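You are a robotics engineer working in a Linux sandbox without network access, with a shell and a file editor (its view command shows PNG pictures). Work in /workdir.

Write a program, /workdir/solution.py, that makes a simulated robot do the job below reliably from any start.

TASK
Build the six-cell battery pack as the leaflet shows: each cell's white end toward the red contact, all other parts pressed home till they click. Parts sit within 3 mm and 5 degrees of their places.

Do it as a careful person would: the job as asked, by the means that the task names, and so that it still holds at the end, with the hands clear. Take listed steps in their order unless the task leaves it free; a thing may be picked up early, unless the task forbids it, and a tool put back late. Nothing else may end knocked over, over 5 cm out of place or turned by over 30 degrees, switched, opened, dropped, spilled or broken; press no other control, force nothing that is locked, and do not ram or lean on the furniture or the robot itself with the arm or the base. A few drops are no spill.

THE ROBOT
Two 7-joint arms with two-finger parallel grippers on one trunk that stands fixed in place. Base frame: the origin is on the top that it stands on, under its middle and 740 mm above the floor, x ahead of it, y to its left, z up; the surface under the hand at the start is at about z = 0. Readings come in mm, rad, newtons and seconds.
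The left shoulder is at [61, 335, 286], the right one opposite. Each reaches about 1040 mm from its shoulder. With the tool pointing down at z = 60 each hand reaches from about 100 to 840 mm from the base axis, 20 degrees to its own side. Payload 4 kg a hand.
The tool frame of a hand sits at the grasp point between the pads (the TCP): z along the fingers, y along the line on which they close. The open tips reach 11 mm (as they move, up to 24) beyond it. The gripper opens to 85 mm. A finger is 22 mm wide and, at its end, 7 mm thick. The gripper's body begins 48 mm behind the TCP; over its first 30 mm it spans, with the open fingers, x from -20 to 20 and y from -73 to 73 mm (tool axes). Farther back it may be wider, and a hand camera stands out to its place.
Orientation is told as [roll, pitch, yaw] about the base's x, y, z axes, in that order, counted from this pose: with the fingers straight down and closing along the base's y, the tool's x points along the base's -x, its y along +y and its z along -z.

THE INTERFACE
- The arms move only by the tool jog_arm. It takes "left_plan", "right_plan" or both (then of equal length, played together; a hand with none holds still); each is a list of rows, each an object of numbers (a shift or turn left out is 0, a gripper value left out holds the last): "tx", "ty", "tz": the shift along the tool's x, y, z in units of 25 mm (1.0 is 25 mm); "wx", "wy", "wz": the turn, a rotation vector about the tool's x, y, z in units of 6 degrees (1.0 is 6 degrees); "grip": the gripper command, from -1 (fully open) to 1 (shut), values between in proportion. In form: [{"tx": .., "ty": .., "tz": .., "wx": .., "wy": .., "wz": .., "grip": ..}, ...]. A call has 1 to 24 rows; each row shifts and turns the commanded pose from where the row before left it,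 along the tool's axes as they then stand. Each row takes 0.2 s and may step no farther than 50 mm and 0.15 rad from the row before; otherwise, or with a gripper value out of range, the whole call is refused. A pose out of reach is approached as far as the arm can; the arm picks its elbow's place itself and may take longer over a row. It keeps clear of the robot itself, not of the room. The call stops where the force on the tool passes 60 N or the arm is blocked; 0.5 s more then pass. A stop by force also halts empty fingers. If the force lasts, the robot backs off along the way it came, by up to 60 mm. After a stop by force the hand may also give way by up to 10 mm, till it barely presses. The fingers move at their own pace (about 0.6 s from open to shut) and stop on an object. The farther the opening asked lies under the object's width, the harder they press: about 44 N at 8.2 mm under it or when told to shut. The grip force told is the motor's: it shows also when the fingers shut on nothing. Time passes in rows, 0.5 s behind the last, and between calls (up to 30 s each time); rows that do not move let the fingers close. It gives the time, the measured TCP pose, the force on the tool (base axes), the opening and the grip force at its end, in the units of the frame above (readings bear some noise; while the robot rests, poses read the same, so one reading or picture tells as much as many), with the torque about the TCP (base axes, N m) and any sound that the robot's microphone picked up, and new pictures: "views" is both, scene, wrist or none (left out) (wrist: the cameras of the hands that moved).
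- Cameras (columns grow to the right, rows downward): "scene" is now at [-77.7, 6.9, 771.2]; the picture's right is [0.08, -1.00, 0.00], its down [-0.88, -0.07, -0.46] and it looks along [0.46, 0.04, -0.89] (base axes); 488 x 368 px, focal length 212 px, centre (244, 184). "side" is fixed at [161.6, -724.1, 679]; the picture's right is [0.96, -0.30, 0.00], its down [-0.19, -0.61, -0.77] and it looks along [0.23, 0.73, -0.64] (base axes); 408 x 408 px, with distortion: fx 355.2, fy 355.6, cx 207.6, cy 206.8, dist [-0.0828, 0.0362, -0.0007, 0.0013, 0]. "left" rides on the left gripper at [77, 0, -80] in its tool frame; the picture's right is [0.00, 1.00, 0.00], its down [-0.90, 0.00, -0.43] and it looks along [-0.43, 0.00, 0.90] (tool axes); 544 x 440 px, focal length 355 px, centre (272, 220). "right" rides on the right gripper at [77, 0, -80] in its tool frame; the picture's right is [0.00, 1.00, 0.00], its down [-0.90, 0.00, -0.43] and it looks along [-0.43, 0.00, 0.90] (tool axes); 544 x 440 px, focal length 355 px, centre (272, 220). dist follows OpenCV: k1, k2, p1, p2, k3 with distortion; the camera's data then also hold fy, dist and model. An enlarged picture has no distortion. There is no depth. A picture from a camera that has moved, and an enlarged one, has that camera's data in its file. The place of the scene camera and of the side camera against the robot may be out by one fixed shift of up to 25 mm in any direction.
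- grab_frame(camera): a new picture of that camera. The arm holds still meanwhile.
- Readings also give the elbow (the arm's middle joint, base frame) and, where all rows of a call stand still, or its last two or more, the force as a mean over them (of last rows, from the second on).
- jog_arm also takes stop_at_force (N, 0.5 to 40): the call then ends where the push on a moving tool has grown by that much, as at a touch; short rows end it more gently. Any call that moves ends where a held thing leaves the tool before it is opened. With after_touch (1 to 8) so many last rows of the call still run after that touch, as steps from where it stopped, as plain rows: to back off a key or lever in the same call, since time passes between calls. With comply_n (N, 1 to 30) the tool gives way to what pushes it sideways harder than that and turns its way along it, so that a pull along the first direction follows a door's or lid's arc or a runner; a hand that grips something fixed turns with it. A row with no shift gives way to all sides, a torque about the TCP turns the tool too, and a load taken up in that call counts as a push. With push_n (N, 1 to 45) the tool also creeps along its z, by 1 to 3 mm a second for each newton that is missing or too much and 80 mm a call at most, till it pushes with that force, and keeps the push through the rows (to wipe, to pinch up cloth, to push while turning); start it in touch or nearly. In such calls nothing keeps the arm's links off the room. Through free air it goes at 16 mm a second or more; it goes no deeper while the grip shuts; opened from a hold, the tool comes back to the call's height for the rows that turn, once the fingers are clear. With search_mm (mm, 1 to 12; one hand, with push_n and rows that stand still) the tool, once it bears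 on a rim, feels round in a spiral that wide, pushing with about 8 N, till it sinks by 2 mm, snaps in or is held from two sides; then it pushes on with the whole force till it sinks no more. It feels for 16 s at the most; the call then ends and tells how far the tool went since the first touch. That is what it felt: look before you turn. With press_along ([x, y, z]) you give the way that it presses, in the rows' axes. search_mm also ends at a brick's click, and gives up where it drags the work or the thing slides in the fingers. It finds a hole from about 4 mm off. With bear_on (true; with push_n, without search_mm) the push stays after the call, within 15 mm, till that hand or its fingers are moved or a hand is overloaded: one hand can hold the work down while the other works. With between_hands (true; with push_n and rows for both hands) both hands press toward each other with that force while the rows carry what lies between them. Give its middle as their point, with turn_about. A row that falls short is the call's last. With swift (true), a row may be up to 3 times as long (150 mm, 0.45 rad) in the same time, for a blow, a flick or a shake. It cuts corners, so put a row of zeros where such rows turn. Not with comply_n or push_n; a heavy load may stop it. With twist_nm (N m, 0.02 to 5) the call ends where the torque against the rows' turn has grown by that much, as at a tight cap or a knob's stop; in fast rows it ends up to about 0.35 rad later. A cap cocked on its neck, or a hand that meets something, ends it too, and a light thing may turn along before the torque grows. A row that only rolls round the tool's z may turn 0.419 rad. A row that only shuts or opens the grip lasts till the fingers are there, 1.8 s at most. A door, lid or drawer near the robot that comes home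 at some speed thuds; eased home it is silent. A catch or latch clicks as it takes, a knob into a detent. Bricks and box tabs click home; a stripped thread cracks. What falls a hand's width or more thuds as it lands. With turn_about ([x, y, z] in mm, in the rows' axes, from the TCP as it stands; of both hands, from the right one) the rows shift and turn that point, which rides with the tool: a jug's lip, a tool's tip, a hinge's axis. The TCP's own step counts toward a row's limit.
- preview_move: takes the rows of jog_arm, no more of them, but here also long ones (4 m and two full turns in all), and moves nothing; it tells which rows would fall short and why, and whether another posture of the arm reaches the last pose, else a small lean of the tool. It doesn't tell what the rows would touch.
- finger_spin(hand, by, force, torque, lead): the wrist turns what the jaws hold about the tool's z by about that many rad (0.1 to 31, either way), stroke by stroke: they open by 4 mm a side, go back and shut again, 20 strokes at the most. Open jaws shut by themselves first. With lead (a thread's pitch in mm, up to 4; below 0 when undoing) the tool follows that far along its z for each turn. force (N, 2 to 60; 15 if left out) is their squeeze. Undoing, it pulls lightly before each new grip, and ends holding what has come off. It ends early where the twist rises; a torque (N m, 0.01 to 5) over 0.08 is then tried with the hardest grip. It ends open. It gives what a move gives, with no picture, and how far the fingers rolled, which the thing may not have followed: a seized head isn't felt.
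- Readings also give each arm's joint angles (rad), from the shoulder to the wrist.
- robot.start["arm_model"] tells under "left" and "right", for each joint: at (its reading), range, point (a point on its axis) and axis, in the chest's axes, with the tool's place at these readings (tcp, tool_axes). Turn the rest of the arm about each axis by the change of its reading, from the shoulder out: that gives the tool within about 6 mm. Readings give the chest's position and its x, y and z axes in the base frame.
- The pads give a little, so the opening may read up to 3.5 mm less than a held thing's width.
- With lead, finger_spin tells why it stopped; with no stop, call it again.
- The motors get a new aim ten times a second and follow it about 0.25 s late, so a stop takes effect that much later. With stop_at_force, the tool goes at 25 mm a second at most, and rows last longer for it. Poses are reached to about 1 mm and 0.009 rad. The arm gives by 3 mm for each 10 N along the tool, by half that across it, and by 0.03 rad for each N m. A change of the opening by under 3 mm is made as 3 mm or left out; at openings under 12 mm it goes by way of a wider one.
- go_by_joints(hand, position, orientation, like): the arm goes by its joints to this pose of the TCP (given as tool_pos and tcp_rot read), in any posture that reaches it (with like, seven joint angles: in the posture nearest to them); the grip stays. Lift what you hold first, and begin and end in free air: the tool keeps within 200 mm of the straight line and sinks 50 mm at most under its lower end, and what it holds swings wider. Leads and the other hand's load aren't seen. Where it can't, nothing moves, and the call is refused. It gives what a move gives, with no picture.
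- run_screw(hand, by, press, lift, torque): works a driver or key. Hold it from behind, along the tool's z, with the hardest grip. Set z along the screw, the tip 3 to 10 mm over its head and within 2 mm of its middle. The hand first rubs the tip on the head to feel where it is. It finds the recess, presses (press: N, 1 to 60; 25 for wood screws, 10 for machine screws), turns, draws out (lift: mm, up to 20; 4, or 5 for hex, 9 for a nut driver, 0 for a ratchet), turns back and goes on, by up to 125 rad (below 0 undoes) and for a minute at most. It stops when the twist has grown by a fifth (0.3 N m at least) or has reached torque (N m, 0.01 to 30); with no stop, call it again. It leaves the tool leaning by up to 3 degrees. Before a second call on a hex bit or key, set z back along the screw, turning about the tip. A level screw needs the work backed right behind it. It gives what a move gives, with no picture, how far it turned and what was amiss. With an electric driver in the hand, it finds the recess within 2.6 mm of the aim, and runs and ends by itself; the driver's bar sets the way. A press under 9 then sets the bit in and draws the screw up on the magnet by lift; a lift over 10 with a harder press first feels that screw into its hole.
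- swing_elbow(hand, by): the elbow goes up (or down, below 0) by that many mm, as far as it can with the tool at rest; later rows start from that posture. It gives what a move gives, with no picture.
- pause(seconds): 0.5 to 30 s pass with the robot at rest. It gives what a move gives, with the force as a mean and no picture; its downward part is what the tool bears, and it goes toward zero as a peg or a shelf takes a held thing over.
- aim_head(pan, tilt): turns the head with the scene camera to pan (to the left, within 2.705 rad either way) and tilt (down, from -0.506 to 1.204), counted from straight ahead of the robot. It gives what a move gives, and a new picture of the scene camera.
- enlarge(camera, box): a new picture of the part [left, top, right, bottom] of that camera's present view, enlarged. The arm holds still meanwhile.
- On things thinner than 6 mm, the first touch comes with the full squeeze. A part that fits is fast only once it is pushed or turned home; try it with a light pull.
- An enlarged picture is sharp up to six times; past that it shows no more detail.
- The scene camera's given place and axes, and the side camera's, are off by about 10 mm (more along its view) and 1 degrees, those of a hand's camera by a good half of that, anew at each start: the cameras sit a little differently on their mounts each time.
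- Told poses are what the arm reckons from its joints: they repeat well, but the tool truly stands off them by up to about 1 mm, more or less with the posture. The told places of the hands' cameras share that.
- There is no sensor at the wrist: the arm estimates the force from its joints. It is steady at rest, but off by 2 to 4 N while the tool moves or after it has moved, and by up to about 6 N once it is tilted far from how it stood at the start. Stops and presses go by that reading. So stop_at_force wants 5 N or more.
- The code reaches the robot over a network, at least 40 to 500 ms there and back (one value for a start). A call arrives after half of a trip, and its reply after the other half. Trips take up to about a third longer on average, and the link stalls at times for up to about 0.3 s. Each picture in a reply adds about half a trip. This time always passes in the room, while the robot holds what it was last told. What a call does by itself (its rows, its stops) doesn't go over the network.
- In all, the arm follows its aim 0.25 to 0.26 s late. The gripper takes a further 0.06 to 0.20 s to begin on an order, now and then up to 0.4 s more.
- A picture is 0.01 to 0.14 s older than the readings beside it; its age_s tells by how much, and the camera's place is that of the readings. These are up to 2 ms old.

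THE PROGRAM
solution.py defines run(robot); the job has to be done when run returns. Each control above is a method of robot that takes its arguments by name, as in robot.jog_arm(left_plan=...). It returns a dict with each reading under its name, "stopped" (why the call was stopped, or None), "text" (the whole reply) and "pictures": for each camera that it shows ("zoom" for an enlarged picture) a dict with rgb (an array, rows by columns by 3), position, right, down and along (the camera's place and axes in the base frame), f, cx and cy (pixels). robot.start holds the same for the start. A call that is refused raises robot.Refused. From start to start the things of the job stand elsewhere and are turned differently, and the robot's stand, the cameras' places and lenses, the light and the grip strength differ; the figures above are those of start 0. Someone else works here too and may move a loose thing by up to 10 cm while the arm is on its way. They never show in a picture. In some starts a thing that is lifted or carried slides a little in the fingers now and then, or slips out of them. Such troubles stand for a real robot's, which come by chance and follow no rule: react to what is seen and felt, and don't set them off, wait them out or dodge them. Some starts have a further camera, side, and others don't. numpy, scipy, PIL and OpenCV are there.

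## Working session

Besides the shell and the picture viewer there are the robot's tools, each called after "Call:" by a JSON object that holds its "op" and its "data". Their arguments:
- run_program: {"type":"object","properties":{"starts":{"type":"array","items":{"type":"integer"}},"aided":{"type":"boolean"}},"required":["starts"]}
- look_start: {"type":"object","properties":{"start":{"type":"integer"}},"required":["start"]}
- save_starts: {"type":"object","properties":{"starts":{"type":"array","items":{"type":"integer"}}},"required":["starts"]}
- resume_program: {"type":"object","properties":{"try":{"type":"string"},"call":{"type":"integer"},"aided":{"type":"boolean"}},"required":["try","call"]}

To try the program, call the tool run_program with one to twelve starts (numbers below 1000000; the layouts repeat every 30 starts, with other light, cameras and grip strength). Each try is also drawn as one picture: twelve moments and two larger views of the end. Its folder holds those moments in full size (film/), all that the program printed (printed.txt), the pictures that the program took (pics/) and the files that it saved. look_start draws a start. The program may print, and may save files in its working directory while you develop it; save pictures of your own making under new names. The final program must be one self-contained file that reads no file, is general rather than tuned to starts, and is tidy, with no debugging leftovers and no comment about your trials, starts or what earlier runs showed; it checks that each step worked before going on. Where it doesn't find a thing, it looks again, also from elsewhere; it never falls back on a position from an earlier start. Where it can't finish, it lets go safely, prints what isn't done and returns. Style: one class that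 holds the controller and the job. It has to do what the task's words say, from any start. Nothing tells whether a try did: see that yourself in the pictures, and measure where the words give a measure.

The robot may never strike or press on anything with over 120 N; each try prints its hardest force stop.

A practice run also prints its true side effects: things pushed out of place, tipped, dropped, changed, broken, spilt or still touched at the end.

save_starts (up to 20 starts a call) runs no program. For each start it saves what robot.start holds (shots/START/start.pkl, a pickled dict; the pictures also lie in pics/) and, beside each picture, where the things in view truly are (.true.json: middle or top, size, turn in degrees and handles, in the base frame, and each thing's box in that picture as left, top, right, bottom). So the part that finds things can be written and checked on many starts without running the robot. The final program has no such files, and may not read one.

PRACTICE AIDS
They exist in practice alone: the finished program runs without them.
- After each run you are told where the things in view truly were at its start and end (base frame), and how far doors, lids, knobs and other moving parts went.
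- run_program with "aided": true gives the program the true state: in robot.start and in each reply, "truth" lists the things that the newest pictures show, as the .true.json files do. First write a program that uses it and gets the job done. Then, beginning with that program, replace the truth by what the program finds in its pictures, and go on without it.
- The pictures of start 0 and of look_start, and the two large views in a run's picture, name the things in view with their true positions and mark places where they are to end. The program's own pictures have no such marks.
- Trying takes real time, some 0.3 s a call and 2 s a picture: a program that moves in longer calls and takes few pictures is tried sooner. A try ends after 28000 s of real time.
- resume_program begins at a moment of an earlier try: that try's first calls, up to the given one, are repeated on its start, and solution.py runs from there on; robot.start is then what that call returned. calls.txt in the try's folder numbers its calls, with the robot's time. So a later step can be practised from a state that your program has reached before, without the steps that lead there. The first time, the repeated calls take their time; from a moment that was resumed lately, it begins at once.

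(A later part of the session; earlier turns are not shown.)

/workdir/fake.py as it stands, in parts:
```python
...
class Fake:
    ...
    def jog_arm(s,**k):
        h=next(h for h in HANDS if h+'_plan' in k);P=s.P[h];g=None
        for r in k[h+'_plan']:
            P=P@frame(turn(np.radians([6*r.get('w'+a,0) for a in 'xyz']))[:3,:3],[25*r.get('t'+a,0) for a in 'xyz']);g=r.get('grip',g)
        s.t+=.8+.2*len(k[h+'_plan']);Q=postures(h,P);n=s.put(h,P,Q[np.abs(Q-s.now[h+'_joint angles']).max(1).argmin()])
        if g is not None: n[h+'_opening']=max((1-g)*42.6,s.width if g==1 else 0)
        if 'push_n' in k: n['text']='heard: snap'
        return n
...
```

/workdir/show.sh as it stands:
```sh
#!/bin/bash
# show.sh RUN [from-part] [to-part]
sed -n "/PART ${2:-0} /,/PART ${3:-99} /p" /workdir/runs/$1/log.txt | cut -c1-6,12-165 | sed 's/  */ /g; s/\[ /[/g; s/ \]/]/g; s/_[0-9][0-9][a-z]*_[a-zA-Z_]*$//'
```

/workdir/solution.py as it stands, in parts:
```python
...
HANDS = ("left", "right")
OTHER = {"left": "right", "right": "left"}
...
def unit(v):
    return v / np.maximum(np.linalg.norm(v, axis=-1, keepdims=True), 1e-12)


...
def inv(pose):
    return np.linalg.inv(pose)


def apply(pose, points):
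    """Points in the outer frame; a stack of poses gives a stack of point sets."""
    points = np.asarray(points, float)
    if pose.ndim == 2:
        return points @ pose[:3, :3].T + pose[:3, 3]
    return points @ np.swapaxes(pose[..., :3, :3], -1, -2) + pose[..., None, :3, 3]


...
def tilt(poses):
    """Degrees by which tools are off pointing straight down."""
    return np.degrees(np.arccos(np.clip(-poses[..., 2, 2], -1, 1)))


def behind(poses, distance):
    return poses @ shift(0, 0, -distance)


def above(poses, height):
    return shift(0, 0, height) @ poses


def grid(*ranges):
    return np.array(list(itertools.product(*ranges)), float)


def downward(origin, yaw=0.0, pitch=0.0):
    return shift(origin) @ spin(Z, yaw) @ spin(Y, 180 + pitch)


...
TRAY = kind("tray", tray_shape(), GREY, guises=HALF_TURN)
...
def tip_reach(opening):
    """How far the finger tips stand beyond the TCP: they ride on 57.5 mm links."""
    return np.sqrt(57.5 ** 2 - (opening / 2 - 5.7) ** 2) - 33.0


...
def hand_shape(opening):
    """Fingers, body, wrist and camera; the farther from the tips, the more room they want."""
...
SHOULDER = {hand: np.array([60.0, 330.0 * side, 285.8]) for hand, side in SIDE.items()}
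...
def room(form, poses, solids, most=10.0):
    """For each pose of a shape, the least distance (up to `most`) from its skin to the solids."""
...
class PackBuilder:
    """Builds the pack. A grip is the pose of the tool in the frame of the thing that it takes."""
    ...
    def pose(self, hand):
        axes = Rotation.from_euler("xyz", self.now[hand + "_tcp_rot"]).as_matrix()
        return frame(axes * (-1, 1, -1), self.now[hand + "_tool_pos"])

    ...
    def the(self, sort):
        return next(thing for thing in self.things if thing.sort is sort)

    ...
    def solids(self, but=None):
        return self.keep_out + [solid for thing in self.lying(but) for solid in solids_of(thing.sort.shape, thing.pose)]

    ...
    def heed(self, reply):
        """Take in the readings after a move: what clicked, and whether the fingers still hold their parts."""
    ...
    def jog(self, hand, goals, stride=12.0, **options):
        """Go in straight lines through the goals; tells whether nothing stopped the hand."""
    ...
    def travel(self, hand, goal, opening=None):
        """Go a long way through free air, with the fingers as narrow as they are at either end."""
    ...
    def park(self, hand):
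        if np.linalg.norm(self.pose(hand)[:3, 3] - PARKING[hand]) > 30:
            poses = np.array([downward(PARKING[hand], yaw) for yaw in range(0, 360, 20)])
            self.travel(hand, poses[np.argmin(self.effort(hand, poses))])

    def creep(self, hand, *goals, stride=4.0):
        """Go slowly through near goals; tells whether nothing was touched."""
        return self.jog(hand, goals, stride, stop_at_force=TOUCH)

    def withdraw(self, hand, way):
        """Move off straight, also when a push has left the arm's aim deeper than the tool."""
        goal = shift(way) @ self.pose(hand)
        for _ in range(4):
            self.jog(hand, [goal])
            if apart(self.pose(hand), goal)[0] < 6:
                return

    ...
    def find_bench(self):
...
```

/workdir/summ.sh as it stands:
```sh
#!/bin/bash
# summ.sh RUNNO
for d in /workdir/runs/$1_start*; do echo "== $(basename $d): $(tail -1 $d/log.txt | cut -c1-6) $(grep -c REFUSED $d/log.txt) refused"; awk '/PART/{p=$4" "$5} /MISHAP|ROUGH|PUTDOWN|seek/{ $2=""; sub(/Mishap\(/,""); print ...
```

Call:
{"op": "run_program", "data": {"starts": [2,3,5,6,8,16]}}

```text
start 2: the program ran to its end; ended at 1457 s after 752 calls; force stops 0; side effects: none; picture: runs/024_start2/film.png
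truly, at the start (base frame, mm): lithium cell middle [321.0, 432.0, 17.0], turned -109.0 degrees; lithium cell middle [367.0, 417.0, 17.0], turned 71.0 degrees; lithium cell middle [412.0, 401.0, 17.0], turned -109.0 degrees; lithium cell middle [292.0, 345.0, 17.0], turned 71.0 degrees; lithium cell middle [337.0, 329.0, 17.0], turned 71.0 degrees; lithium cell middle [383.0, 314.0, 17.0], turned -109.0 degrees; blue contact bridge middle [198.0, -64.0, 3.0], turned -3.0 degrees; red contact bridge middle [323.0, 86.0, 3.0], turned -147.0 degrees; white contact bridge middle [222.0, -2.0, 3.0], turned 95.0 degrees; white contact bridge middle [292.0, -57.0, 3.0], turned 42.0 degrees; protection board middle [517.0, 72.0, 21.0], turned -88.0 degrees; yellow fuse middle [531.0, -72.0, 3.0], turned 173.0 degrees; white thermal switch middle [267.0, -255.0, 3.0], turned 85.0 degrees; battery lid middle [216.0, 101.0, 7.0], turned -141.0 degrees; locking pin middle [224.0, -209.0, 7.0], turned 21.0 degrees; locking pin middle [364.0, -350.0, 7.0], turned -18.0 degrees
truly, at the end (base frame, mm): lithium cell middle [404.0, 65.0, 22.0], turned -90.0 degrees; lithium cell middle [403.0, 137.0, 22.0], turned -90.0 degrees; lithium cell middle [438.0, 137.0, 22.0], turned -90.0 degrees; lithium cell middle [403.0, -7.0, 22.0], turned -90.0 degrees; lithium cell middle [438.0, 65.0, 22.0], turned -90.0 degrees; lithium cell middle [438.0, -7.0, 22.0], turned -90.0 degrees; blue contact bridge middle [421.0, 173.0, 23.0], turned -90.0 degrees; red contact bridge middle [421.0, -43.0, 23.0], turned 90.0 degrees; white contact bridge middle [421.0, 101.0, 23.0], turned 90.0 degrees; white contact bridge middle [421.0, 29.0, 23.0], turned -90.0 degrees; protection board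 middle [421.0, 65.0, 31.0], turned 90.0 degrees; yellow fuse middle [421.0, -55.0, 23.0], turned 89.0 degrees; white thermal switch middle [421.0, 184.0, 23.0], turned -90.0 degrees; battery lid middle [421.0, 65.0, 29.0], turned -90.0 degrees; locking pin middle [421.0, -66.0, 34.0], turned 111.0 degrees; locking pin middle [421.0, 196.0, 34.0], turned 15.0 degrees
16 placed; white bridge: it slipped out of the fingers; yellow fuse: it did not go home; The pack is built. real 1237

start 3: the program ran to its end; ended at 1467 s after 738 calls; force stops 0; side effects: none; picture: runs/024_start3/film.png
truly, at the start (base frame, mm): lithium cell middle [351.0, 419.0, 17.0], turned -95.0 degrees; lithium cell middle [399.0, 415.0, 17.0], turned 85.0 degrees; lithium cell middle [447.0, 411.0, 17.0], turned -95.0 degrees; lithium cell middle [343.0, 328.0, 17.0], turned 85.0 degrees; lithium cell middle [391.0, 323.0, 17.0], turned 85.0 degrees; lithium cell middle [439.0, 319.0, 17.0], turned -95.0 degrees; blue contact bridge middle [570.0, -240.0, 3.0], turned -94.0 degrees; red contact bridge middle [537.0, 40.0, 15.0], turned 23.0 degrees; white contact bridge middle [480.0, 95.0, 3.0], turned 5.0 degrees; white contact bridge middle [272.0, -43.0, 3.0], turned 149.0 degrees; protection board middle [534.0, 257.0, 4.0], turned -86.0 degrees; yellow fuse middle [337.0, 100.0, 3.0], turned 104.0 degrees; white thermal switch middle [300.0, -244.0, 3.0], turned 10.0 degrees; battery lid middle [251.0, 218.0, 7.0], turned -81.0 degrees; locking pin middle [528.0, -109.0, 7.0], turned -151.0 degrees; locking pin middle [512.0, -274.0, 7.0], turned 135.0 degrees
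truly, at the end (base frame, mm): lithium cell middle [403.0, -6.0, 22.0], turned -90.0 degrees; lithium cell middle [403.0, 65.0, 22.0], turned -90.0 degrees; lithium cell middle [403.0, 138.0, 22.0], turned -90.0 degrees; lithium cell middle [438.0, 65.0, 22.0], turned -90.0 degrees; lithium cell middle [438.0, -7.0, 22.0], turned -90.0 degrees; lithium cell middle [438.0, 137.0, 22.0], turned -90.0 degrees; blue contact bridge middle [421.0, 173.0, 23.0], turned 90.0 degrees; red contact bridge middle [420.0, -43.0, 23.0], turned -90.0 degrees; white contact bridge middle [420.0, 29.0, 23.0], turned -90.0 degrees; white contact bridge middle [421.0, 101.0, 23.0], turned -90.0 degrees; protection board middle [420.0, 65.0, 31.0], turned 90.0 degrees; yellow fuse middle [420.0, -54.0, 23.0], turned 90.0 degrees; white thermal switch middle [421.0, 185.0, 23.0], turned 90.0 degrees; battery lid middle [420.0, 65.0, 29.0], turned -90.0 degrees; locking pin middle [421.0, 196.0, 34.0], turned -123.0 degrees; locking pin middle [420.0, -66.0, 34.0], turned -43.0 degrees
16 placed; thermal switch: it caught on the rim of its seat; thermal switch: it caught on the rim of its seat; The pack is built. real 1290

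start 5: the program ran to its end; ended at 1805 s after 862 calls; force stops 0; side effects: none; picture: runs/024_start5/film.png
truly, at the start (base frame, mm): lithium cell middle [310.0, 286.0, 17.0], turned -87.0 degrees; lithium cell middle [358.0, 288.0, 17.0], turned 93.0 degrees; lithium cell middle [406.0, 290.0, 17.0], turned -87.0 degrees; lithium cell middle [314.0, 194.0, 17.0], turned 93.0 degrees; lithium cell middle [362.0, 196.0, 17.0], turned 93.0 degrees; lithium cell middle [410.0, 198.0, 17.0], turned -87.0 degrees; blue contact bridge middle [555.0, -178.0, 3.0], turned 176.0 degrees; red contact bridge middle [561.0, -404.0, 3.0], turned -55.0 degrees; white contact bridge middle [307.0, 70.0, 3.0], turned 37.0 degrees; white contact bridge middle [295.0, -319.0, 3.0], turned 149.0 degrees; protection board middle [503.0, -88.0, 21.0], turned -89.0 degrees; yellow fuse middle [187.0, 12.0, 3.0], turned 30.0 degrees; white thermal switch middle [368.0, -46.0, 8.0], turned -179.0 degrees; battery lid middle [203.0, -92.0, 7.0], turned -105.0 degrees; locking pin middle [538.0, -262.0, 7.0], turned -16.0 degrees; locking pin middle [185.0, -297.0, 7.0], turned 124.0 degrees
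truly, at the end (base frame, mm): lithium cell middle [438.0, 38.0, 22.0], turned -90.0 degrees; lithium cell middle [438.0, -35.0, 22.0], turned -90.0 degrees; lithium cell middle [438.0, -106.0, 22.0], turned -90.0 degrees; lithium cell middle [403.0, 38.0, 22.0], turned -90.0 degrees; lithium cell middle [404.0, -34.0, 22.0], turned -90.0 degrees; lithium cell middle [403.0, -106.0, 22.0], turned -90.0 degrees; blue contact bridge middle [421.0, 73.0, 23.0], turned 89.0 degrees; red contact bridge middle [420.0, -143.0, 23.0], turned -90.0 degrees; white contact bridge middle [420.0, 1.0, 23.0], turned -90.0 degrees; white contact bridge middle [420.0, -71.0, 23.0], turned 91.0 degrees; protection board middle [420.0, -35.0, 31.0], turned -90.0 degrees; yellow fuse middle [420.0, -154.0, 23.0], turned -90.0 degrees; white thermal switch middle [421.0, 85.0, 23.0], turned -90.0 degrees; battery lid middle [420.0, -35.0, 29.0], turned -90.0 degrees; locking pin middle [420.0, -166.0, 34.0], turned -163.0 degrees; locking pin middle [421.0, 96.0, 34.0], turned -76.0 degrees
16 placed; yellow fuse: it did not go home; yellow fuse: it did not go home; yellow fuse: it did not go home; pin: it did not go home; pin: it did not go home; The pack is built. real 1695

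start 6: the program ran to its end; ended at 2021 s after 868 calls; force stops 0; side effects: none; picture: runs/024_start6/film.png
truly, at the start (base frame, mm): lithium cell middle [363.0, 321.0, 17.0], turned -80.0 degrees; lithium cell middle [410.0, 329.0, 17.0], turned 100.0 degrees; lithium cell middle [457.0, 338.0, 17.0], turned -80.0 degrees; lithium cell middle [379.0, 230.0, 17.0], turned 100.0 degrees; lithium cell middle [427.0, 238.0, 17.0], turned 100.0 degrees; lithium cell middle [474.0, 247.0, 17.0], turned -80.0 degrees; blue contact bridge middle [551.0, -110.0, 9.0], turned -6.0 degrees; red contact bridge middle [175.0, -98.0, 3.0], turned -16.0 degrees; white contact bridge middle [204.0, -29.0, 3.0], turned 68.0 degrees; white contact bridge middle [523.0, -110.0, 15.0], turned -157.0 degrees; protection board middle [475.0, -88.0, 8.0], turned -89.0 degrees; yellow fuse middle [522.0, -399.0, 3.0], turned 16.0 degrees; white thermal switch middle [366.0, -160.0, 9.0], turned -180.0 degrees; battery lid middle [300.0, -35.0, 7.0], turned -88.0 degrees; locking pin middle [535.0, -310.0, 7.0], turned 169.0 degrees; locking pin middle [528.0, -245.0, 7.0], turned -80.0 degrees
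truly, at the end (base frame, mm): lithium cell middle [437.0, -35.0, 22.0], turned -90.0 degrees; lithium cell middle [403.0, -35.0, 22.0], turned -90.0 degrees; lithium cell middle [404.0, 38.0, 22.0], turned -90.0 degrees; lithium cell middle [438.0, -107.0, 22.0], turned -90.0 degrees; lithium cell middle [438.0, 37.0, 22.0], turned -90.0 degrees; lithium cell middle [403.0, -107.0, 22.0], turned -90.0 degrees; blue contact bridge middle [421.0, 73.0, 23.0], turned 90.0 degrees; red contact bridge middle [420.0, -143.0, 23.0], turned -90.0 degrees; white contact bridge middle [420.0, -71.0, 23.0], turned 90.0 degrees; white contact bridge middle [420.0, 1.0, 23.0], turned 90.0 degrees; protection board middle [420.0, -35.0, 31.0], turned -90.0 degrees; yellow fuse middle [420.0, -154.0, 23.0], turned -90.0 degrees; white thermal switch middle [421.0, 85.0, 23.0], turned -90.0 degrees; battery lid middle [420.0, -35.0, 29.0], turned -90.0 degrees; locking pin middle [421.0, 96.0, 34.0], turned 118.0 degrees; locking pin middle [420.0, -166.0, 34.0], turned -49.0 degrees
16 placed; blue bridge: it slipped out of the fingers; thermal switch: it did not go home; thermal switch: it slipped out of the fingers; thermal switch: it slipped out of the fingers; pin: it caught on the rim of its seat; The pack is built. real 1714

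start 8: the program ran to its end; ended at 1531 s after 688 calls; force stops 0; side effects: none; picture: runs/024_start8/film.png
truly, at the start (base frame, mm): lithium cell middle [300.0, 329.0, 17.0], turned -113.0 degrees; lithium cell middle [345.0, 310.0, 17.0], turned 67.0 degrees; lithium cell middle [389.0, 292.0, 17.0], turned -113.0 degrees; lithium cell middle [265.0, 244.0, 17.0], turned 67.0 degrees; lithium cell middle [309.0, 225.0, 17.0], turned 67.0 degrees; lithium cell middle [353.0, 207.0, 17.0], turned -113.0 degrees; blue contact bridge middle [188.0, -202.0, 3.0], turned -30.0 degrees; red contact bridge middle [290.0, -222.0, 3.0], turned 162.0 degrees; white contact bridge middle [491.0, -406.0, 3.0], turned 95.0 degrees; white contact bridge middle [533.0, -145.0, 3.0], turned -140.0 degrees; protection board middle [507.0, 37.0, 21.0], turned -91.0 degrees; yellow fuse middle [543.0, -216.0, 3.0], turned 82.0 degrees; white thermal switch middle [188.0, -287.0, 3.0], turned -178.0 degrees; battery lid middle [196.0, -49.0, 7.0], turned -146.0 degrees; locking pin middle [241.0, -231.0, 7.0], turned 111.0 degrees; locking pin middle [449.0, -219.0, 7.0], turned -168.0 degrees
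truly, at the end (base frame, mm): lithium cell middle [404.0, -107.0, 22.0], turned -90.0 degrees; lithium cell middle [438.0, -36.0, 22.0], turned -90.0 degrees; lithium cell middle [438.0, -107.0, 22.0], turned -90.0 degrees; lithium cell middle [403.0, 36.0, 22.0], turned -90.0 degrees; lithium cell middle [403.0, -36.0, 22.0], turned -90.0 degrees; lithium cell middle [438.0, 36.0, 22.0], turned -90.0 degrees; blue contact bridge middle [420.0, 72.0, 23.0], turned -90.0 degrees; red contact bridge middle [421.0, -144.0, 23.0], turned 90.0 degrees; white contact bridge middle [420.0, 0.0, 23.0], turned 90.0 degrees; white contact bridge middle [421.0, -72.0, 23.0], turned -90.0 degrees; protection board middle [420.0, -36.0, 31.0], turned 90.0 degrees; yellow fuse middle [421.0, -155.0, 23.0], turned 90.0 degrees; white thermal switch middle [420.0, 84.0, 23.0], turned 90.0 degrees; battery lid middle [420.0, -36.0, 29.0], turned -90.0 degrees; locking pin middle [421.0, 95.0, 34.0], turned 37.0 degrees; locking pin middle [421.0, -167.0, 34.0], turned 102.0 degrees
16 placed; pin: it slipped out of the fingers; The pack is built. real 1288

start 16: the program ran to its end; ended at 1044 s after 524 calls; force stops 0; side effects: wb fuse is still touched; picture: runs/024_start16/film.png
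truly, at the start (base frame, mm): lithium cell middle [247.0, 289.0, 17.0], turned -69.0 degrees; lithium cell middle [292.0, 306.0, 17.0], turned 111.0 degrees; lithium cell middle [337.0, 323.0, 17.0], turned -69.0 degrees; lithium cell middle [279.0, 203.0, 17.0], turned 111.0 degrees; lithium cell middle [324.0, 220.0, 17.0], turned 111.0 degrees; lithium cell middle [369.0, 237.0, 17.0], turned -69.0 degrees; blue contact bridge middle [360.0, -74.0, 8.0], turned 180.0 degrees; red contact bridge middle [489.0, 20.0, 3.0], turned 14.0 degrees; white contact bridge middle [370.0, -206.0, 3.0], turned -88.0 degrees; white contact bridge middle [530.0, -241.0, 3.0], turned -83.0 degrees; protection board middle [533.0, -47.0, 21.0], turned -89.0 degrees; yellow fuse middle [494.0, -82.0, 3.0], turned -44.0 degrees; white thermal switch middle [557.0, -368.0, 3.0], turned 157.0 degrees; battery lid middle [199.0, -17.0, 7.0], turned -48.0 degrees; locking pin middle [263.0, -256.0, 7.0], turned -41.0 degrees; locking pin middle [306.0, -179.0, 7.0], turned 19.0 degrees
truly, at the end (base frame, mm): lithium cell middle [403.0, -107.0, 22.0], turned -90.0 degrees; lithium cell middle [438.0, -107.0, 22.0], turned -90.0 degrees; lithium cell middle [402.0, -37.0, 22.0], turned -90.0 degrees; lithium cell middle [402.0, 36.0, 22.0], turned -89.0 degrees; lithium cell middle [437.0, 36.0, 22.0], turned -90.0 degrees; lithium cell middle [437.0, -35.0, 22.0], turned -89.0 degrees; blue contact bridge middle [420.0, 72.0, 23.0], turned 90.0 degrees; red contact bridge middle [420.0, -144.0, 23.0], turned -90.0 degrees; white contact bridge middle [420.0, -72.0, 23.0], turned 91.0 degrees; white contact bridge middle [420.0, 0.0, 23.0], turned -89.0 degrees; protection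 board middle [420.0, -36.0, 31.0], turned 90.0 degrees; yellow fuse middle [400.0, 160.0, 78.0], turned 105.0 degrees; white thermal switch middle [419.0, 84.0, 23.0], turned -90.0 degrees; battery lid middle [199.0, -17.0, 7.0], turned -48.0 degrees; locking pin middle [263.0, -256.0, 7.0], turned -41.0 degrees; locking pin middle [306.0, -179.0, 7.0], turned 19.0 degrees
12 placed; yellow fuse: there is no free way for the arm; yellow fuse: there is no free way for the arm; yellow fuse: there is no free way for the arm; yellow fuse: there is no free way for the arm; yellow fuse: there is no free way for the arm; yellow fuse: there is no free way for the arm; yellow fuse: there is no free way for the arm; yellow fuse: there is no free way for the arm; yellow fuse: there is no free way for the arm; yellow fuse: there is no free way for the arm; yellow fuse: there is no free way for the arm; yellow fuse: there is no free way for the arm; yellow fuse: there is no free way fo real 896
```

```bash
cd /workdir && ./summ.sh 024 9; ./show.sh 024_start16 12 13 | head -20
```

```text
== 024_start16: 1043.7 0 refused
 12 yellow 980.2 PUTDOWN left
 12 yellow 1043.7 MISHAP 85 'there is no free way for the arm')
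 12 yellow 1043.7 PUTDOWN right
 12 yellow 1043.7 MISHAP 86 'there is no free way for the arm')
 12 yellow 1043.7 PUTDOWN right
 12 yellow 1043.7 MISHAP 87 'there is no free way for the arm')
 12 yellow 1043.7 PUTDOWN right
 12 yellow 1043.7 MISHAP 88 'there is no free way for the arm')
 12 yellow 1043.7 PUTDOWN right
== 024_start2: 1452.1 0 refused
 3 white 368.2 MISHAP 22 'it slipped out of the fingers')
 3 white 388.1 seek 0 [ 298.2 -113.5 2.3 -24.4 86.9 27.9] o023_03bri_seek
 12 yellow 1001.2 PUTDOWN left
 12 yellow 1100.2 MISHAP 91 'it did not go home')
 15 pin 1336.7 ROUGH right w 22.0 cost 11.1 tilt 15 tip [ 3. -7.4 1.2] appr [ 0.97
 15 pin 1354.5 PUTDOWN right
== 024_start3: 1461.7 0 refused
 11 thermal 979.5 MISHAP 74 'it caught on the rim of its seat')
 11 thermal 1003.9 MISHAP 76 'it caught on the rim of its seat')
 11 thermal 1003.9 PUTDOWN right
== 024_start5: 1800.1 2 refused
 11 thermal 920.8 PUTDOWN left
 12 yellow 1045.0 PUTDOWN right
 12 yellow 1144.4 MISHAP 88 'it did not go home')
 12 yellow 1197.9 MISHAP 96 'it did not go home')
 12 yellow 1253.0 MISHAP 104 'it did not go home')
 14 pin 1472.6 MISHAP 124 'it did not go home')
 14 pin 1552.0 MISHAP 131 'it did not go home')
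 15 pin 1685.0 seek 1 [ 186.3 -298.8 6.3 42.9 78.7 -50.9] o139_15pin_seek
== 024_start6: 2015.5 0 refused
 1 blue 199.2 PUTDOWN right
 1 blue 274.6 MISHAP 13 'it slipped out of the fingers')
 1 blue 301.1 seek 0 [ 328.2 -146. 15.2 73.7 74.2 -65.8] o014_01bri_seek
 11 thermal 1133.2 PUTDOWN right
 11 thermal 1198.9 PUTDOWN left
 11 thermal 1313.2 MISHAP 92 'it did not go home')
 11 thermal 1358.7 PUTDOWN left
 11 thermal 1413.8 MISHAP 99 'it slipped out of the fingers')
 11 thermal 1438.8 seek 0 [315.6 147. 4.4 50.8 66.5 -45.4] o100_11swi_seek
== 024_start8: 1524.7 1 refused
 14 pin 1190.9 ROUGH right w 22.0 cost 8.0 tilt 0 tip [ 3. -0.1 -1.6] appr [1. 0. 
 14 pin 1207.8 PUTDOWN right
 15 pin 1410.8 MISHAP 101 'it slipped out of the fingers')
 15 pin 1432.6 seek 0 [344. -51.2 5.9 40.4 97.9 -87.1] o102_15pin_seek
 946.7 PART 12 yellow fuse
 959.6 relate [0. 0. 0.1]
 959.6 locate True [494.6 -81.4 3.1 -85.4 57.2 85.4] moved [1.6 10.6] sup 0.99 like 0.82 o076
 965.4 examine True o077
 965.4 PICK left w 19.0 cost 0.1 tilt 0 tip [2.2 0. 0.] appr [1. 0. 0.]
 974.3 refit l [2. 0.8 -0.1] [-0. -0. -0.1] (99 99 74) o078
 978.7 shut l 18.6
 980.2 hold l w 18.5 slide 0.0 moved [-0.2 -0.6 -0.2] [-0.1 -1.6 -0.2] (70) o079
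 980.2 PUTDOWN left
1001.1 locate True [317.8 -30. 3. 46.7 80.9 -46.7] moved [2. 0.1] sup 0.96 like 0.82 o080
1001.1 examine True o081
1001.1 PICK left w 19.0 cost 2.8 tilt 0 tip [2.2 0. -11.9] appr [1. 0. 0.]
1010.0 refit l [1.1 -3.7 -0.1] [0. 0. -0.] (47 97 97) o082
1014.2 shut l 18.6
1015.8 hold l w 18.5 slide 0.0 moved [-1.6 -0.1 -0.9] [-0. -11.4 -0.1] (61) o083
1015.8 HANDOVER from left w 19.0 cost 7.7 tip [6. 0. 2.5] at [400. 160. 80.]
1036.0 refit r [1.6 1.4 2.] [-0.7 -0. 0.4] (60 74 63) o084
1040.7 shut r 18.6
1043.7 MISHAP 85 Mishap('there is no free way for the arm') 
1043.7 PUTDOWN right
```

```bash
cd /workdir && ./show.sh 024_start5 12 13 | grep -v " go " | cut -c1-130 | head -70
```

```text
1010.7 PART 12 yellow fuse
1022.7 locate True [187.3 11.4 3. -123.5 7.8 123.5] moved [2.3 12.8] sup 0.97 like 0.83 o076
1035.0 examine False o077
1035.0 PICK right w 19.0 cost 1.5 tilt 0 tip [1.4 0. 5.9] appr [1. 0. 0.]
1039.1 refit r [0.1 0.4 0.] [-0. 0. -0.1] (83 83 82) o078
1043.4 shut r 18.8
1045.0 PUTDOWN right
1066.7 locate True [320.7 30.3 3. -110.4 29.6 110.4] moved [0.5 0.] sup 0.99 like 0.83 o079
1066.7 examine True o080
1066.7 PICK right w 19.0 cost 2.8 tilt 0 tip [2.2 0. -11.9] appr [1. 0. 0.]
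1077.7 refit r [-0. -0.4 -0.] [0. 0. 0.1] (100 100 100) o081
1082.0 shut r 18.8
1083.6 hold r w 19.0 slide 0.0 moved [0.1 -0.3 0.] [-0.1 0.1 0.4] (86) o082
1083.6 HANDOVER from right w 19.0 cost 3.6 tip [-6. 0. 2.5] at [320. -160. 80.]
1102.1 refit l [-1.1 -0.8 0.1] [-0.2 0.4 -0.1] (85 84 85) o083
1106.9 shut l 18.8
1112.7 hold l w 19.0 slide 0.0 moved [-0.4 0.1 -0.3] [-0.3 -0.4 -0.3] (80) o084
1112.7 INSERT left
1121.1 sight l [-0.8 0.4 -0.7] [-0.1 0.1 -0.] (85 85 54) o085
1125.6 cmd l {'push_n': 18} [419.4, -162.5, 50.2] F [-2.4, 4.3, 18.0] w 18.8
1131.2 inserted, click 0
1131.2 sight l [-0.9 0.1 -0.7] [-0.1 0. -0.] (91 91 57) o086
1131.2 offset [2.9 1.6] [-0.8 -0. 2.8 0.7 -1.4 0.1] (91 91 57 88 90 66) o087
1136.3 cmd l {'push_n': 18} [420.8, -157.9, 56.2] F [-1.0, 1.6, 16.9] w 0.0
1138.2 cmd l {'push_n': 30} [421.1, -159.0, 55.5] F [-4.2, 5.0, 30.5] w 0.0
1140.0 cmd l {'push_n': 45} [421.1, -159.0, 55.3] F [-7.1, 10.0, 44.4] w 0.0
1144.4 pressed, height -0.9
1156.6 relate [0.3 0.5 -0.9]
1156.6 locate True [419.5 -155.3 23.8 -0. -0. 89.7] moved [1.7 1.6] sup 0.90 like 0.45 o089
1156.6 examine True o090
1156.6 PICK left w 19.0 cost 2.5 tilt 0 tip [-5. 0. 0.9] appr [0. 0. -1.]
1167.1 refit l [-0.3 0.1 0.] [0. 0. -0.2] (91 91 67) o091
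1171.6 shut l 19.1
1173.2 hold l w 19.0 slide 0.0 moved [0.1 -0.1 0.1] [0.1 -0. -1.2] (88) o092
1173.2 INSERT left
1174.7 sight l [-0.6 0.4 -0.6] [-0.1 0. -0.1] (86 87 57) o093
1179.2 cmd l {'push_n': 18} [419.3, -160.6, 48.6] F [-3.4, 3.4, 18.7] w 19.1
1184.8 inserted, click 0
1184.8 sight l [-0.7 0.1 -0.9] [-0.1 0. -0.] (90 90 53) o094
1184.8 offset [2.5 2.] [-0.4 -0.2 2.4 0.1 -1.9 -0.7] (90 90 53 86 87 68) o095
1189.9 cmd l {'push_n': 18} [420.8, -158.1, 56.1] F [-1.4, 2.5, 17.9] w 0.0
1191.7 cmd l {'push_n': 30} [420.4, -159.4, 55.3] F [-5.2, 4.8, 30.1] w 0.0
1193.5 cmd l {'push_n': 45} [420.4, -159.4, 55.1] F [-9.0, 10.0, 44.4] w 0.0
1197.9 pressed, height -1.1
1210.8 relate [0.3 0.3 -0.6]
1210.8 locate True [419.4 -155.4 23.8 0. -0. 92.4] moved [1.2 3.6] sup 0.86 like 0.46 o097
1210.8 examine True o098
1210.8 PICK left w 19.0 cost 2.9 tilt 0 tip [-6. 0. 0.9] appr [0. 0. -1.]
1221.8 refit l [-0.4 -0.1 0.] [0. 0. 0.] (89 89 63) o099
1226.1 shut l 19.1
1227.7 hold l w 19.0 slide 0.0 moved [0.3 0.1 0.3] [1.1 0.3 -0.7] (82) o100
1227.7 INSERT left
1229.3 sight l [-0.7 0.3 -0.6] [-0.1 0. -0.1] (86 87 55) o101
1233.8 cmd l {'push_n': 18} [420.2, -161.7, 48.3] F [-3.1, 2.1, 18.8] w 19.1
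1239.7 inserted, click 0
1239.7 sight l [-0.2 -0.1 -0.5] [-0.1 0. -0.] (90 89 56) o102
1239.7 offset [2.7 1.8] [-0.5 -0.1 2.6 0.2 -1.7 -0.7] (90 89 56 92 94 66) o103
1244.9 cmd l {'push_n': 18} [420.8, -158.3, 56.0] F [-1.3, 1.4, 18.9] w 0.0
1246.8 cmd l {'push_n': 30} [420.5, -159.1, 55.7] F [-4.1, 2.6, 29.5] w 0.0
1248.6 cmd l {'push_n': 45} [420.5, -159.2, 55.5] F [-8.4, 8.5, 45.3] w 0.0
1253.0 pressed, height -0.7
1279.3 relate [-1. -0.5 -0.1]
1279.3 locate True [419.5 -155.2 24.1 -0. 0. 90.3] moved [1.2 1.9] sup 0.96 like 0.55 o105
1279.3 examine True o106
1279.3 PICK right w 19.0 cost 3.0 tilt 0 tip [-5. 0. 0.9] appr [0. 0. -1.]
1293.5 refit r [0.9 0.1 -0.] [-0. -0. -0.1] (96 96 96) o107
1297.9 shut r 18.8
1299.5 hold r w 19.0 slide 0.0 moved [0.1 -0.3 0.1] [-0.5 0. 0.3] (94) o108
1299.5 INSERT right
1301.1 sight r [0.8 -0.4 -0.5] [0. 0. -0.1] (87 88 87) o109
```

```bash
cd /workdir && (./show.sh 024_start5 12 13 | tail -9;  ./show.sh 024_start5 14 15; ./show.sh 024_start2 12 13;  ./show.sh 024_start6 11 12; ./show.sh 024_start3 11 12) | grep -E "cmd|press|offset|inserted|MISHAP|creep|PART|INSERT" | cut -c1-120
```

```text
1312.3 inserted, click 0
1312.3 offset [1.9 1.] [0.1 -0.4 1.9 0. 0.9 0.4] (79 80 49 95 95 64) o111
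1315.0 cmd r [419.6, -155.2, 57.0] F [0.3, -0.2, 3.7] w 0.0 stopped in row 9 (right hand): the force on the tool changed
1317.7 creep r False [0. -0.1 -1.8 0.2 -0.1 -0.1]
1317.7 cmd r {'push_n': 18} [419.9, -154.9, 56.6] F [-3.1, -1.1, 17.5] w 0.0
1319.5 cmd r {'push_n': 30} [420.2, -154.2, 55.6] F [-5.0, -5.0, 29.0] w 0.0 heard: snap
1323.5 pressed, height -0.6
1323.5 PART 13 lid
1372.0 PART 14 pin
1439.9 INSERT left
1451.3 cmd l [419.3, -166.8, 66.5] F [-0.4, -1.1, 2.3] w 12.5 stopped in row 8 (left hand): the force on the tool change
1453.8 creep l False [0.2 -0. -6.4 0. -0.1 0.3]
1453.8 cmd l {'push_n': 18} [419.3, -167.3, 65.6] F [-4.1, 3.8, 18.1] w 12.5
1459.2 inserted, click 0
1459.2 offset [6.9 0.6] [-0. 1.4 6.8 0. -0.4 -0.4] (97 97 71 83 83 84) o123
1462.0 cmd l [420.6, -167.3, 72.5] F [-0.2, 1.3, 2.3] w 0.0 stopped in row 9 (left hand): the force on the tool changed 
1464.5 creep l False [-0.5 -0.9 -6.3 -0.2 0.2 0.]
1464.5 cmd l {'push_n': 18} [421.7, -168.8, 71.6] F [0.0, 3.6, 18.0] w 0.0
1466.3 cmd l {'push_n': 30} [423.0, -169.5, 70.9] F [-1.1, 6.1, 30.4] w 0.0
1468.1 cmd l {'push_n': 45} [424.5, -170.6, 70.4] F [-4.0, 10.5, 45.4] w 0.0
1472.6 pressed, height 3.2
1472.6 MISHAP 124 Mishap('it did not go home') 
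1516.1 INSERT left
1520.3 cmd l [423.7, -166.7, 74.5] F [1.4, -2.0, 0.6] w 12.8 stopped in row 7 (left hand): the force on the tool changed
1522.3 creep l False [0.4 -1.2 -13.9 0.4 0.2 -0.1]
1522.3 cmd l {'push_n': 12, 'search_mm': 3} [416.7, -169.5, 67.2] F [2.0, -0.7, -1.0] w 12.8 the left tool went since th
1532.9 cmd l {'push_n': 18} [417.3, -170.2, 66.7] F [-1.6, 3.2, 14.8] w 12.8
1538.5 inserted, click 0
1538.5 offset [6.9 4.7] [-0.6 1.8 6.6 -3. -3.6 0.2] (95 95 75 85 85 85) o130
1541.4 cmd l [420.2, -167.0, 72.8] F [1.3, 0.1, 2.2] w 0.0 stopped in row 9 (left hand): the force on the tool changed 
1544.0 creep l False [-0.3 -0.5 -6.6 -0.1 0. -0.]
1544.0 cmd l {'push_n': 18} [421.6, -168.1, 71.9] F [0.3, 3.2, 18.4] w 0.0
1545.8 cmd l {'push_n': 30} [423.1, -168.5, 71.2] F [-1.3, 5.6, 30.9] w 0.0
1547.6 cmd l {'push_n': 45} [424.8, -170.8, 70.1] F [-1.3, 9.2, 44.8] w 0.0
1552.0 pressed, height 2.9
1552.0 MISHAP 131 Mishap('it did not go home') 
1598.7 INSERT right
1608.5 cmd r [415.3, -168.4, 78.0] F [-1.3, -0.4, 0.4] w 12.8 stopped in row 2 (right hand): the force on the tool chang
1609.5 creep r False [-0. 0.1 -16.1 -0.1 0. -0.1]
1609.5 cmd r {'push_n': 12, 'search_mm': 3} [420.4, -166.0, 68.5] F [-0.7, 0.1, -0.2] w 12.8 the right tool went since t
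1622.1 cmd r {'push_n': 18} [420.8, -165.9, 68.1] F [-4.5, -2.1, 16.8] w 12.8
1628.1 inserted, click 0
1628.1 offset [6.2 3.8] [0. -0.1 6.2 -3. 2.4 -0.3] (99 99 99 45 96 94) o137
1630.8 cmd r [419.7, -167.1, 72.9] F [-0.6, -0.3, 3.7] w 0.0 stopped in row 9 (right hand): the force on the tool change
1633.3 creep r False [0.4 -0. -6.7 -0. 0.1 0.1]
1633.3 cmd r {'push_n': 18} [421.6, -166.5, 72.3] F [-1.6, -2.3, 18.3] w 0.0
1635.2 cmd r {'push_n': 30} [420.0, -167.0, 67.2] F [-6.1, -4.4, 31.1] w 0.0 heard: snap
1639.2 pressed, height -0.0
1639.2 PART 15 pin
 943.6 PART 12 yellow fuse
1067.7 INSERT right
1081.5 cmd r {'push_n': 18} [420.7, -58.0, 51.3] F [-5.5, -3.2, 17.5] w 18.9
1087.1 inserted, click 0
1087.1 offset [2.1 0.9] [0.1 0.3 2. -0.1 0.9 -0.1] (66 82 58 94 87 67) o090
1092.3 cmd r {'push_n': 18} [421.1, -53.9, 56.4] F [-3.8, -2.0, 18.6] w 0.0
1094.1 cmd r {'push_n': 30} [420.9, -52.7, 55.9] F [-7.6, -3.0, 30.3] w 0.0
1096.0 cmd r {'push_n': 45} [420.8, -52.6, 55.7] F [-11.0, -5.3, 44.9] w 0.0
1100.2 pressed, height -0.5
1100.2 MISHAP 91 Mishap('it did not go home') 
1132.4 INSERT left
1136.9 cmd l [421.5, -59.8, 49.7] F [-0.1, -1.2, 4.0] w 19.1 stopped in row 4 (left hand): the force on the tool changed
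1138.5 creep l False [0.5 0.3 -2.2 0.2 -0.1 -0.1]
1138.5 cmd l {'push_n': 18} [421.7, -60.3, 49.4] F [-3.4, 2.2, 18.1] w 19.1
1144.0 inserted, click 0
1144.0 offset [2.5 2.4] [0.5 0.2 2.5 0.1 2.3 0.6] (81 81 56 85 89 59) o098
1149.2 cmd l {'push_n': 18} [420.8, -56.1, 57.0] F [-2.5, 0.5, 17.7] w 0.0
1151.1 cmd l {'push_n': 30} [420.5, -58.9, 56.1] F [-6.1, 2.4, 29.7] w 0.0
1152.9 cmd l {'push_n': 45} [420.5, -59.2, 56.0] F [-9.3, 5.3, 43.8] w 0.0
1154.7 cmd l [420.8, -55.2, 75.9] F [0.1, -1.5, 0.3] w 0.0 heard: snap
1157.4 pressed, height -0.2
1157.4 PART 13 lid
1091.7 PART 11 thermal switch
1272.3 INSERT right
1286.5 cmd r [420.5, 86.2, 56.4] F [-0.8, -1.9, 1.8] w 18.9 stopped in row 4 (right hand): the force on the tool changed
1288.1 creep r False [-1.2 -0.4 -7.5 0.2 0.1 0.1]
1288.1 cmd r {'push_n': 12, 'search_mm': 3} [419.9, 84.9, 51.1] F [0.5, -0.4, 2.6] w 18.9 the right tool went since the 
1291.5 cmd r {'push_n': 18} [420.3, 85.3, 50.8] F [-3.2, -3.8, 18.1] w 18.9
1297.8 inserted, click 0
1297.8 offset [1.1 3.4] [-0.3 -0.2 1. 0.1 3.4 0.1] (80 81 80 77 55 56) o091
1304.1 cmd r {'push_n': 18} [420.9, 85.0, 55.8] F [-3.0, -4.7, 17.0] w 0.0
1306.3 cmd r {'push_n': 30} [420.9, 85.2, 55.6] F [-5.9, -7.5, 30.5] w 0.0
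1308.3 cmd r {'push_n': 45} [420.8, 85.2, 55.6] F [-9.6, -11.9, 44.5] w 0.0
1313.2 pressed, height -0.6
1313.2 MISHAP 92 Mishap('it did not go home') 
1412.0 cmd r [321.2, 136.9, 66.7] F [1.5, -1.4, 0.2] w 0.0 stopped in row 4 (right hand): the held thing left the tool;
1413.8 MISHAP 99 Mishap('it slipped out of the fingers') 
1499.4 cmd r [336.7, -177.1, 86.9] F [-0.4, 0.6, -0.1] w 0.0 heard: thud stopped (right hand): the held thing left the t
1501.9 MISHAP 105 Mishap('it slipped out of the fingers') 
1592.3 INSERT right
1604.9 cmd r {'push_n': 18} [420.4, 89.4, 48.9] F [-2.5, -2.8, 18.3] w 18.9 heard: snap
1612.0 inserted, click 1
1612.0 PART 12 yellow fuse
 867.2 PART 11 thermal switch
 945.1 INSERT right
 958.7 cmd r [420.8, 175.0, 57.2] F [-1.5, -1.5, 3.2] w 18.9 stopped in row 5 (right hand): the force on the tool change
 960.4 creep r False [-1.9 -0.4 -10.5 -0.3 -0.1 -0.1]
 960.4 cmd r {'push_n': 12, 'search_mm': 3} [416.2, 174.4, 56.9] F [0.6, -1.8, 7.0] w 18.9 the right tool went since the
 979.5 MISHAP 74 Mishap('it caught on the rim of its seat') 
 979.5 INSERT right
 983.4 cmd r [420.6, 176.1, 57.3] F [-0.7, -2.6, 1.1] w 18.9 stopped in row 4 (right hand): the force on the tool change
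 984.8 creep r False [-2.2 -0.3 -10.7 -0.2 -0.1 0.]
 984.8 cmd r {'push_n': 12, 'search_mm': 3} [416.9, 174.5, 56.9] F [1.1, -6.5, 8.4] w 18.9 the right tool went since the
1003.9 MISHAP 76 Mishap('it caught on the rim of its seat') 
1096.1 INSERT right
1106.9 cmd r {'push_n': 18} [419.5, 190.6, 48.8] F [-4.8, -5.6, 18.6] w 18.9 heard: snap
1112.2 inserted, click 1
1112.2 PART 12 yellow fuse
```

```bash
cd /workdir && for k in bridge board thermal fuse lid pin; do echo -n "$k: "; cat runs/02[24]_start*/log.txt | awk -v k=$k '/PART/{on=($0~k)} on&&/inserted, click/{printf "%s",$NF} on&&/push_n.: (30|45)/&&/snap/{printf "(%s)",substr($6,1,2)}'; echo; done; cp solution.py /tmp/dev_solution.py; cat src/[a-y]_*.py > solution.py; cat >> solution.py <<'E'

def run(robot):
    b=PackBuilder(robot);np.set_printoptions(precision=1,suppress=True);f=open('log.txt','w',buffering=1)
    b.find_bench()
    T=b.the(TRAY).pose
    for hand in HANDS:
        b.park(OTHER[hand])
        for place in (apply(T,(131,0,32.2)),apply(T,(-131,0,32.2))):
            place=apply(T,(np.sign(apply(inv(T),place)[0])*80,38,10))*(1,1,0)+(0,0,0)
            spots=grid(range(330,520,10),[place[1]],[0]);tools=np.array([behind(downward(s,90),tip_reach(0)) for s in spots])
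            g=room(hand_shape(0),tools,b.solids(),15);goal=tools[np.argmax(g-np.abs(spots[:,0]-420)/100)]
            b.travel(hand,above(goal,25),0)
            for k in (0,.15,.3,.45):
                b.creep(hand,above(goal,-1),stride=3);p0=b.pose(hand)[:3,3];F0=np.array(b.now[hand+'_force'])
                out=unit((p0-SHOULDER[hand])*(1,1,0));B=np.array([out,np.cross(Z,out),Z]);s=''
                for F in (18,30,45):
                    b.heed(robot.jog_arm(**{hand+'_plan':[{'tz':0.}]*6},push_n=F,press_along=(unit(-Z-k*out)@b.pose(hand)[:3,:3]).tolist()))
                    s+=' | %s F%s'%(B@(b.pose(hand)[:3,3]-p0),B@b.now[hand+'_force'])
                print(hand[0],p0.round(),k,s,'tilt %.1f'%tilt(b.pose(hand)),file=f)
                b.withdraw(hand,25*Z);b.jog(hand,[above(goal,25)])
E
```

```text
bridge: 111111111111111111111111011011111111111111111111
board: 1101111111111
thermal: 1111111111011
fuse: 1(30)111(45)10010000(30)11
lid: (30)1(30)1(30)110(30)0(30)10(30)0(30)
pin: (30)1(30)1(30)11(30)1(30)1100(30)0(30)0(45)0000(30)0(45)10(30)0(30)1
```

Call:
{"op": "run_program", "data": {"starts": [8]}}

```text
start 8: the program ran to its end; ended at 324 s after 154 calls; force stops 0; side effects: none; picture: runs/025_start8/film.png
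truly, at the start (base frame, mm): lithium cell middle [300.0, 329.0, 17.0], turned -113.0 degrees; lithium cell middle [345.0, 310.0, 17.0], turned 67.0 degrees; lithium cell middle [389.0, 292.0, 17.0], turned -113.0 degrees; lithium cell middle [265.0, 244.0, 17.0], turned 67.0 degrees; lithium cell middle [309.0, 225.0, 17.0], turned 67.0 degrees; lithium cell middle [353.0, 207.0, 17.0], turned -113.0 degrees; blue contact bridge middle [188.0, -202.0, 3.0], turned -30.0 degrees; red contact bridge middle [290.0, -222.0, 3.0], turned 162.0 degrees; white contact bridge middle [491.0, -406.0, 3.0], turned 95.0 degrees; white contact bridge middle [533.0, -145.0, 3.0], turned -140.0 degrees; protection board middle [507.0, 37.0, 21.0], turned -91.0 degrees; yellow fuse middle [543.0, -216.0, 3.0], turned 82.0 degrees; white thermal switch middle [188.0, -287.0, 3.0], turned -178.0 degrees; battery lid middle [196.0, -49.0, 7.0], turned -146.0 degrees; locking pin middle [241.0, -231.0, 7.0], turned 111.0 degrees; locking pin middle [449.0, -219.0, 7.0], turned -168.0 degrees
truly, at the end (base frame, mm): lithium cell middle [300.0, 329.0, 17.0], turned -113.0 degrees; lithium cell middle [345.0, 310.0, 17.0], turned 67.0 degrees; lithium cell middle [389.0, 292.0, 17.0], turned -113.0 degrees; lithium cell middle [265.0, 244.0, 17.0], turned 67.0 degrees; lithium cell middle [309.0, 225.0, 17.0], turned 67.0 degrees; lithium cell middle [353.0, 207.0, 17.0], turned -113.0 degrees; blue contact bridge middle [188.0, -202.0, 3.0], turned -30.0 degrees; red contact bridge middle [290.0, -222.0, 3.0], turned 162.0 degrees; white contact bridge middle [491.0, -406.0, 3.0], turned 95.0 degrees; white contact bridge middle [533.0, -145.0, 3.0], turned -140.0 degrees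; protection board middle [507.0, 37.0, 21.0], turned -91.0 degrees; yellow fuse middle [543.0, -216.0, 3.0], turned 82.0 degrees; white thermal switch middle [188.0, -287.0, 3.0], turned -178.0 degrees; battery lid middle [196.0, -49.0, 7.0], turned -146.0 degrees; locking pin middle [241.0, -231.0, 7.0], turned 111.0 degrees; locking pin middle [449.0, -219.0, 7.0], turned -168.0 degrees
```

```bash
cd /workdir && cat runs/025_start8/log.txt | sed 's/  */ /g; s/\[ /[/g'
```

```text
l [340. -115. 24.] 0 | [0. 0. -0.1] F[-5.4 -0.6 17.4] | [0. 0. -0.1] F[-10.3 -0.6 30.4] | [0. 0. -0.1] F[-16. -0.2 45.6] tilt 0.1
l [340. -114. 24.] 0.15 | [-0.1 -0.1 -0.1] F[-6.2 0.7 19.7] | [-0.1 -0.1 -0.1] F[-9.6 0.1 32.1] | [-0.1 -0.2 -0.1] F[-13.9 0.1 47.8] tilt 0.3
l [340. -114. 24.] 0.3 | [-0.1 -0. -0.1] F[-2.7 0.4 20.2] | [-0.2 -0.1 -0.1] F[-4.8 -0.2 33.6] | [-0.3 -0.1 -0.1] F[-7.2 0.3 50.3] tilt 0.7
l [340. -115. 24.] 0.45 | [-0.2 -0.1 0. ] F[-0.6 -0.8 20.7] | [-0.3 -0.1 0. ] F[-0.6 -0.9 33.2] | [-0.6 -0.2 0. ] F[0. -0.9 50.2] tilt 1.4
l [340. 45. 24.] 0 | [0. 0. 0.] F[-5. -1.8 19.2] | [0. 0. 0.] F[-8. -2. 30.9] | [0. 0. 0.] F[-11.4 -1.7 44.7] tilt 0.0
l [341. 45. 24.] 0.15 | [0. 0. -0.1] F[-1. -1.8 16.9] | [-0.1 -0.1 -0.1] F[-4.4 -1.8 30.8] | [-0.1 -0.1 -0.1] F[-6.4 -1.7 46. ] tilt 0.3
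l [341. 45. 24.] 0.3 | [-0.1 -0.1 -0.1] F[-0.8 -1.3 20.1] | [-0.1 -0.1 -0.1] F[-1.6 -1.5 31. ] | [-0.2 -0.2 -0.1] F[-2.5 -0.7 47.9] tilt 1.0
l [340. 44. 24.] 0.45 | [-0.1 -0.1 -0.1] F[0.7 -2. 18.4] | [-0.2 -0.2 -0.1] F[2.3 -1.3 32.4] | [-0.4 -0.3 -0.1] F[2.3 -1.7 49.1] tilt 1.3
r [340. -115. 24.] 0 | [0. 0. -0.1] F[-3.3 0.4 16.6] | [0. 0. -0.1] F[-6.3 0.5 31.3] | [0. 0. -0.1] F[-9.4 0.6 46.2] tilt 0.3
r [340. -114. 24.] 0.15 | [0.2 0.1 -0.2] F[-0.6 -0.1 17.9] | [0.1 0.2 -0.2] F[-0.8 -0.3 29.4] | [0.1 0.2 -0.2] F[-2.9 -2.1 46.1] tilt 0.9
r [341. -114. 24.] 0.3 | [-0.2 0. -0.1] F[0.1 -0.1 19.7] | [-0.2 0. -0.1] F[-0.4 0.3 31.2] | [-0.3 0.1 -0.1] F[-1.1 -0.9 47.2] tilt 0.9
r [340. -114. 24.] 0.45 | [-0.2 0. -0.1] F[0.2 -0.8 20. ] | [-0.3 0.1 -0.1] F[2.2 -0.6 30.9] | [-0.5 0.1 -0.1] F[2.6 -0.5 47.1] tilt 1.3
r [340. 46. 24.] 0 | [0. 0. -0.1] F[-4.5 -0.2 17.5] | [0. 0. -0.1] F[-8.4 -0.1 29.9] | [0. 0. -0.1] F[-12.9 -0.4 44.3] tilt 0.1
r [340. 45. 24.] 0.15 | [0. 0.1 -0.1] F[-1.8 -0.7 18. ] | [0. 0.1 -0.1] F[-5.2 -0.3 31.6] | [-0. 0.2 -0.1] F[-8.2 -0.5 47.2] tilt 0.5
r [340. 45. 24.] 0.3 | [-0.1 0.1 -0.1] F[-1.4 1.2 20.8] | [-0.1 0.2 -0.1] F[-3.6 0.9 32.4] | [-0.3 0.2 -0.1] F[-3.7 1.2 48.6] tilt 0.9
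r [340. 45. 24.] 0.45 | [-0.2 0.1 -0.1] F[2.9 0.3 17.8] | [-0.3 0.2 -0.1] F[1.9 -0.8 32.7] | [-0.5 0.1 -0.1] F[3.9 -0.6 47.8] tilt 1.1
```

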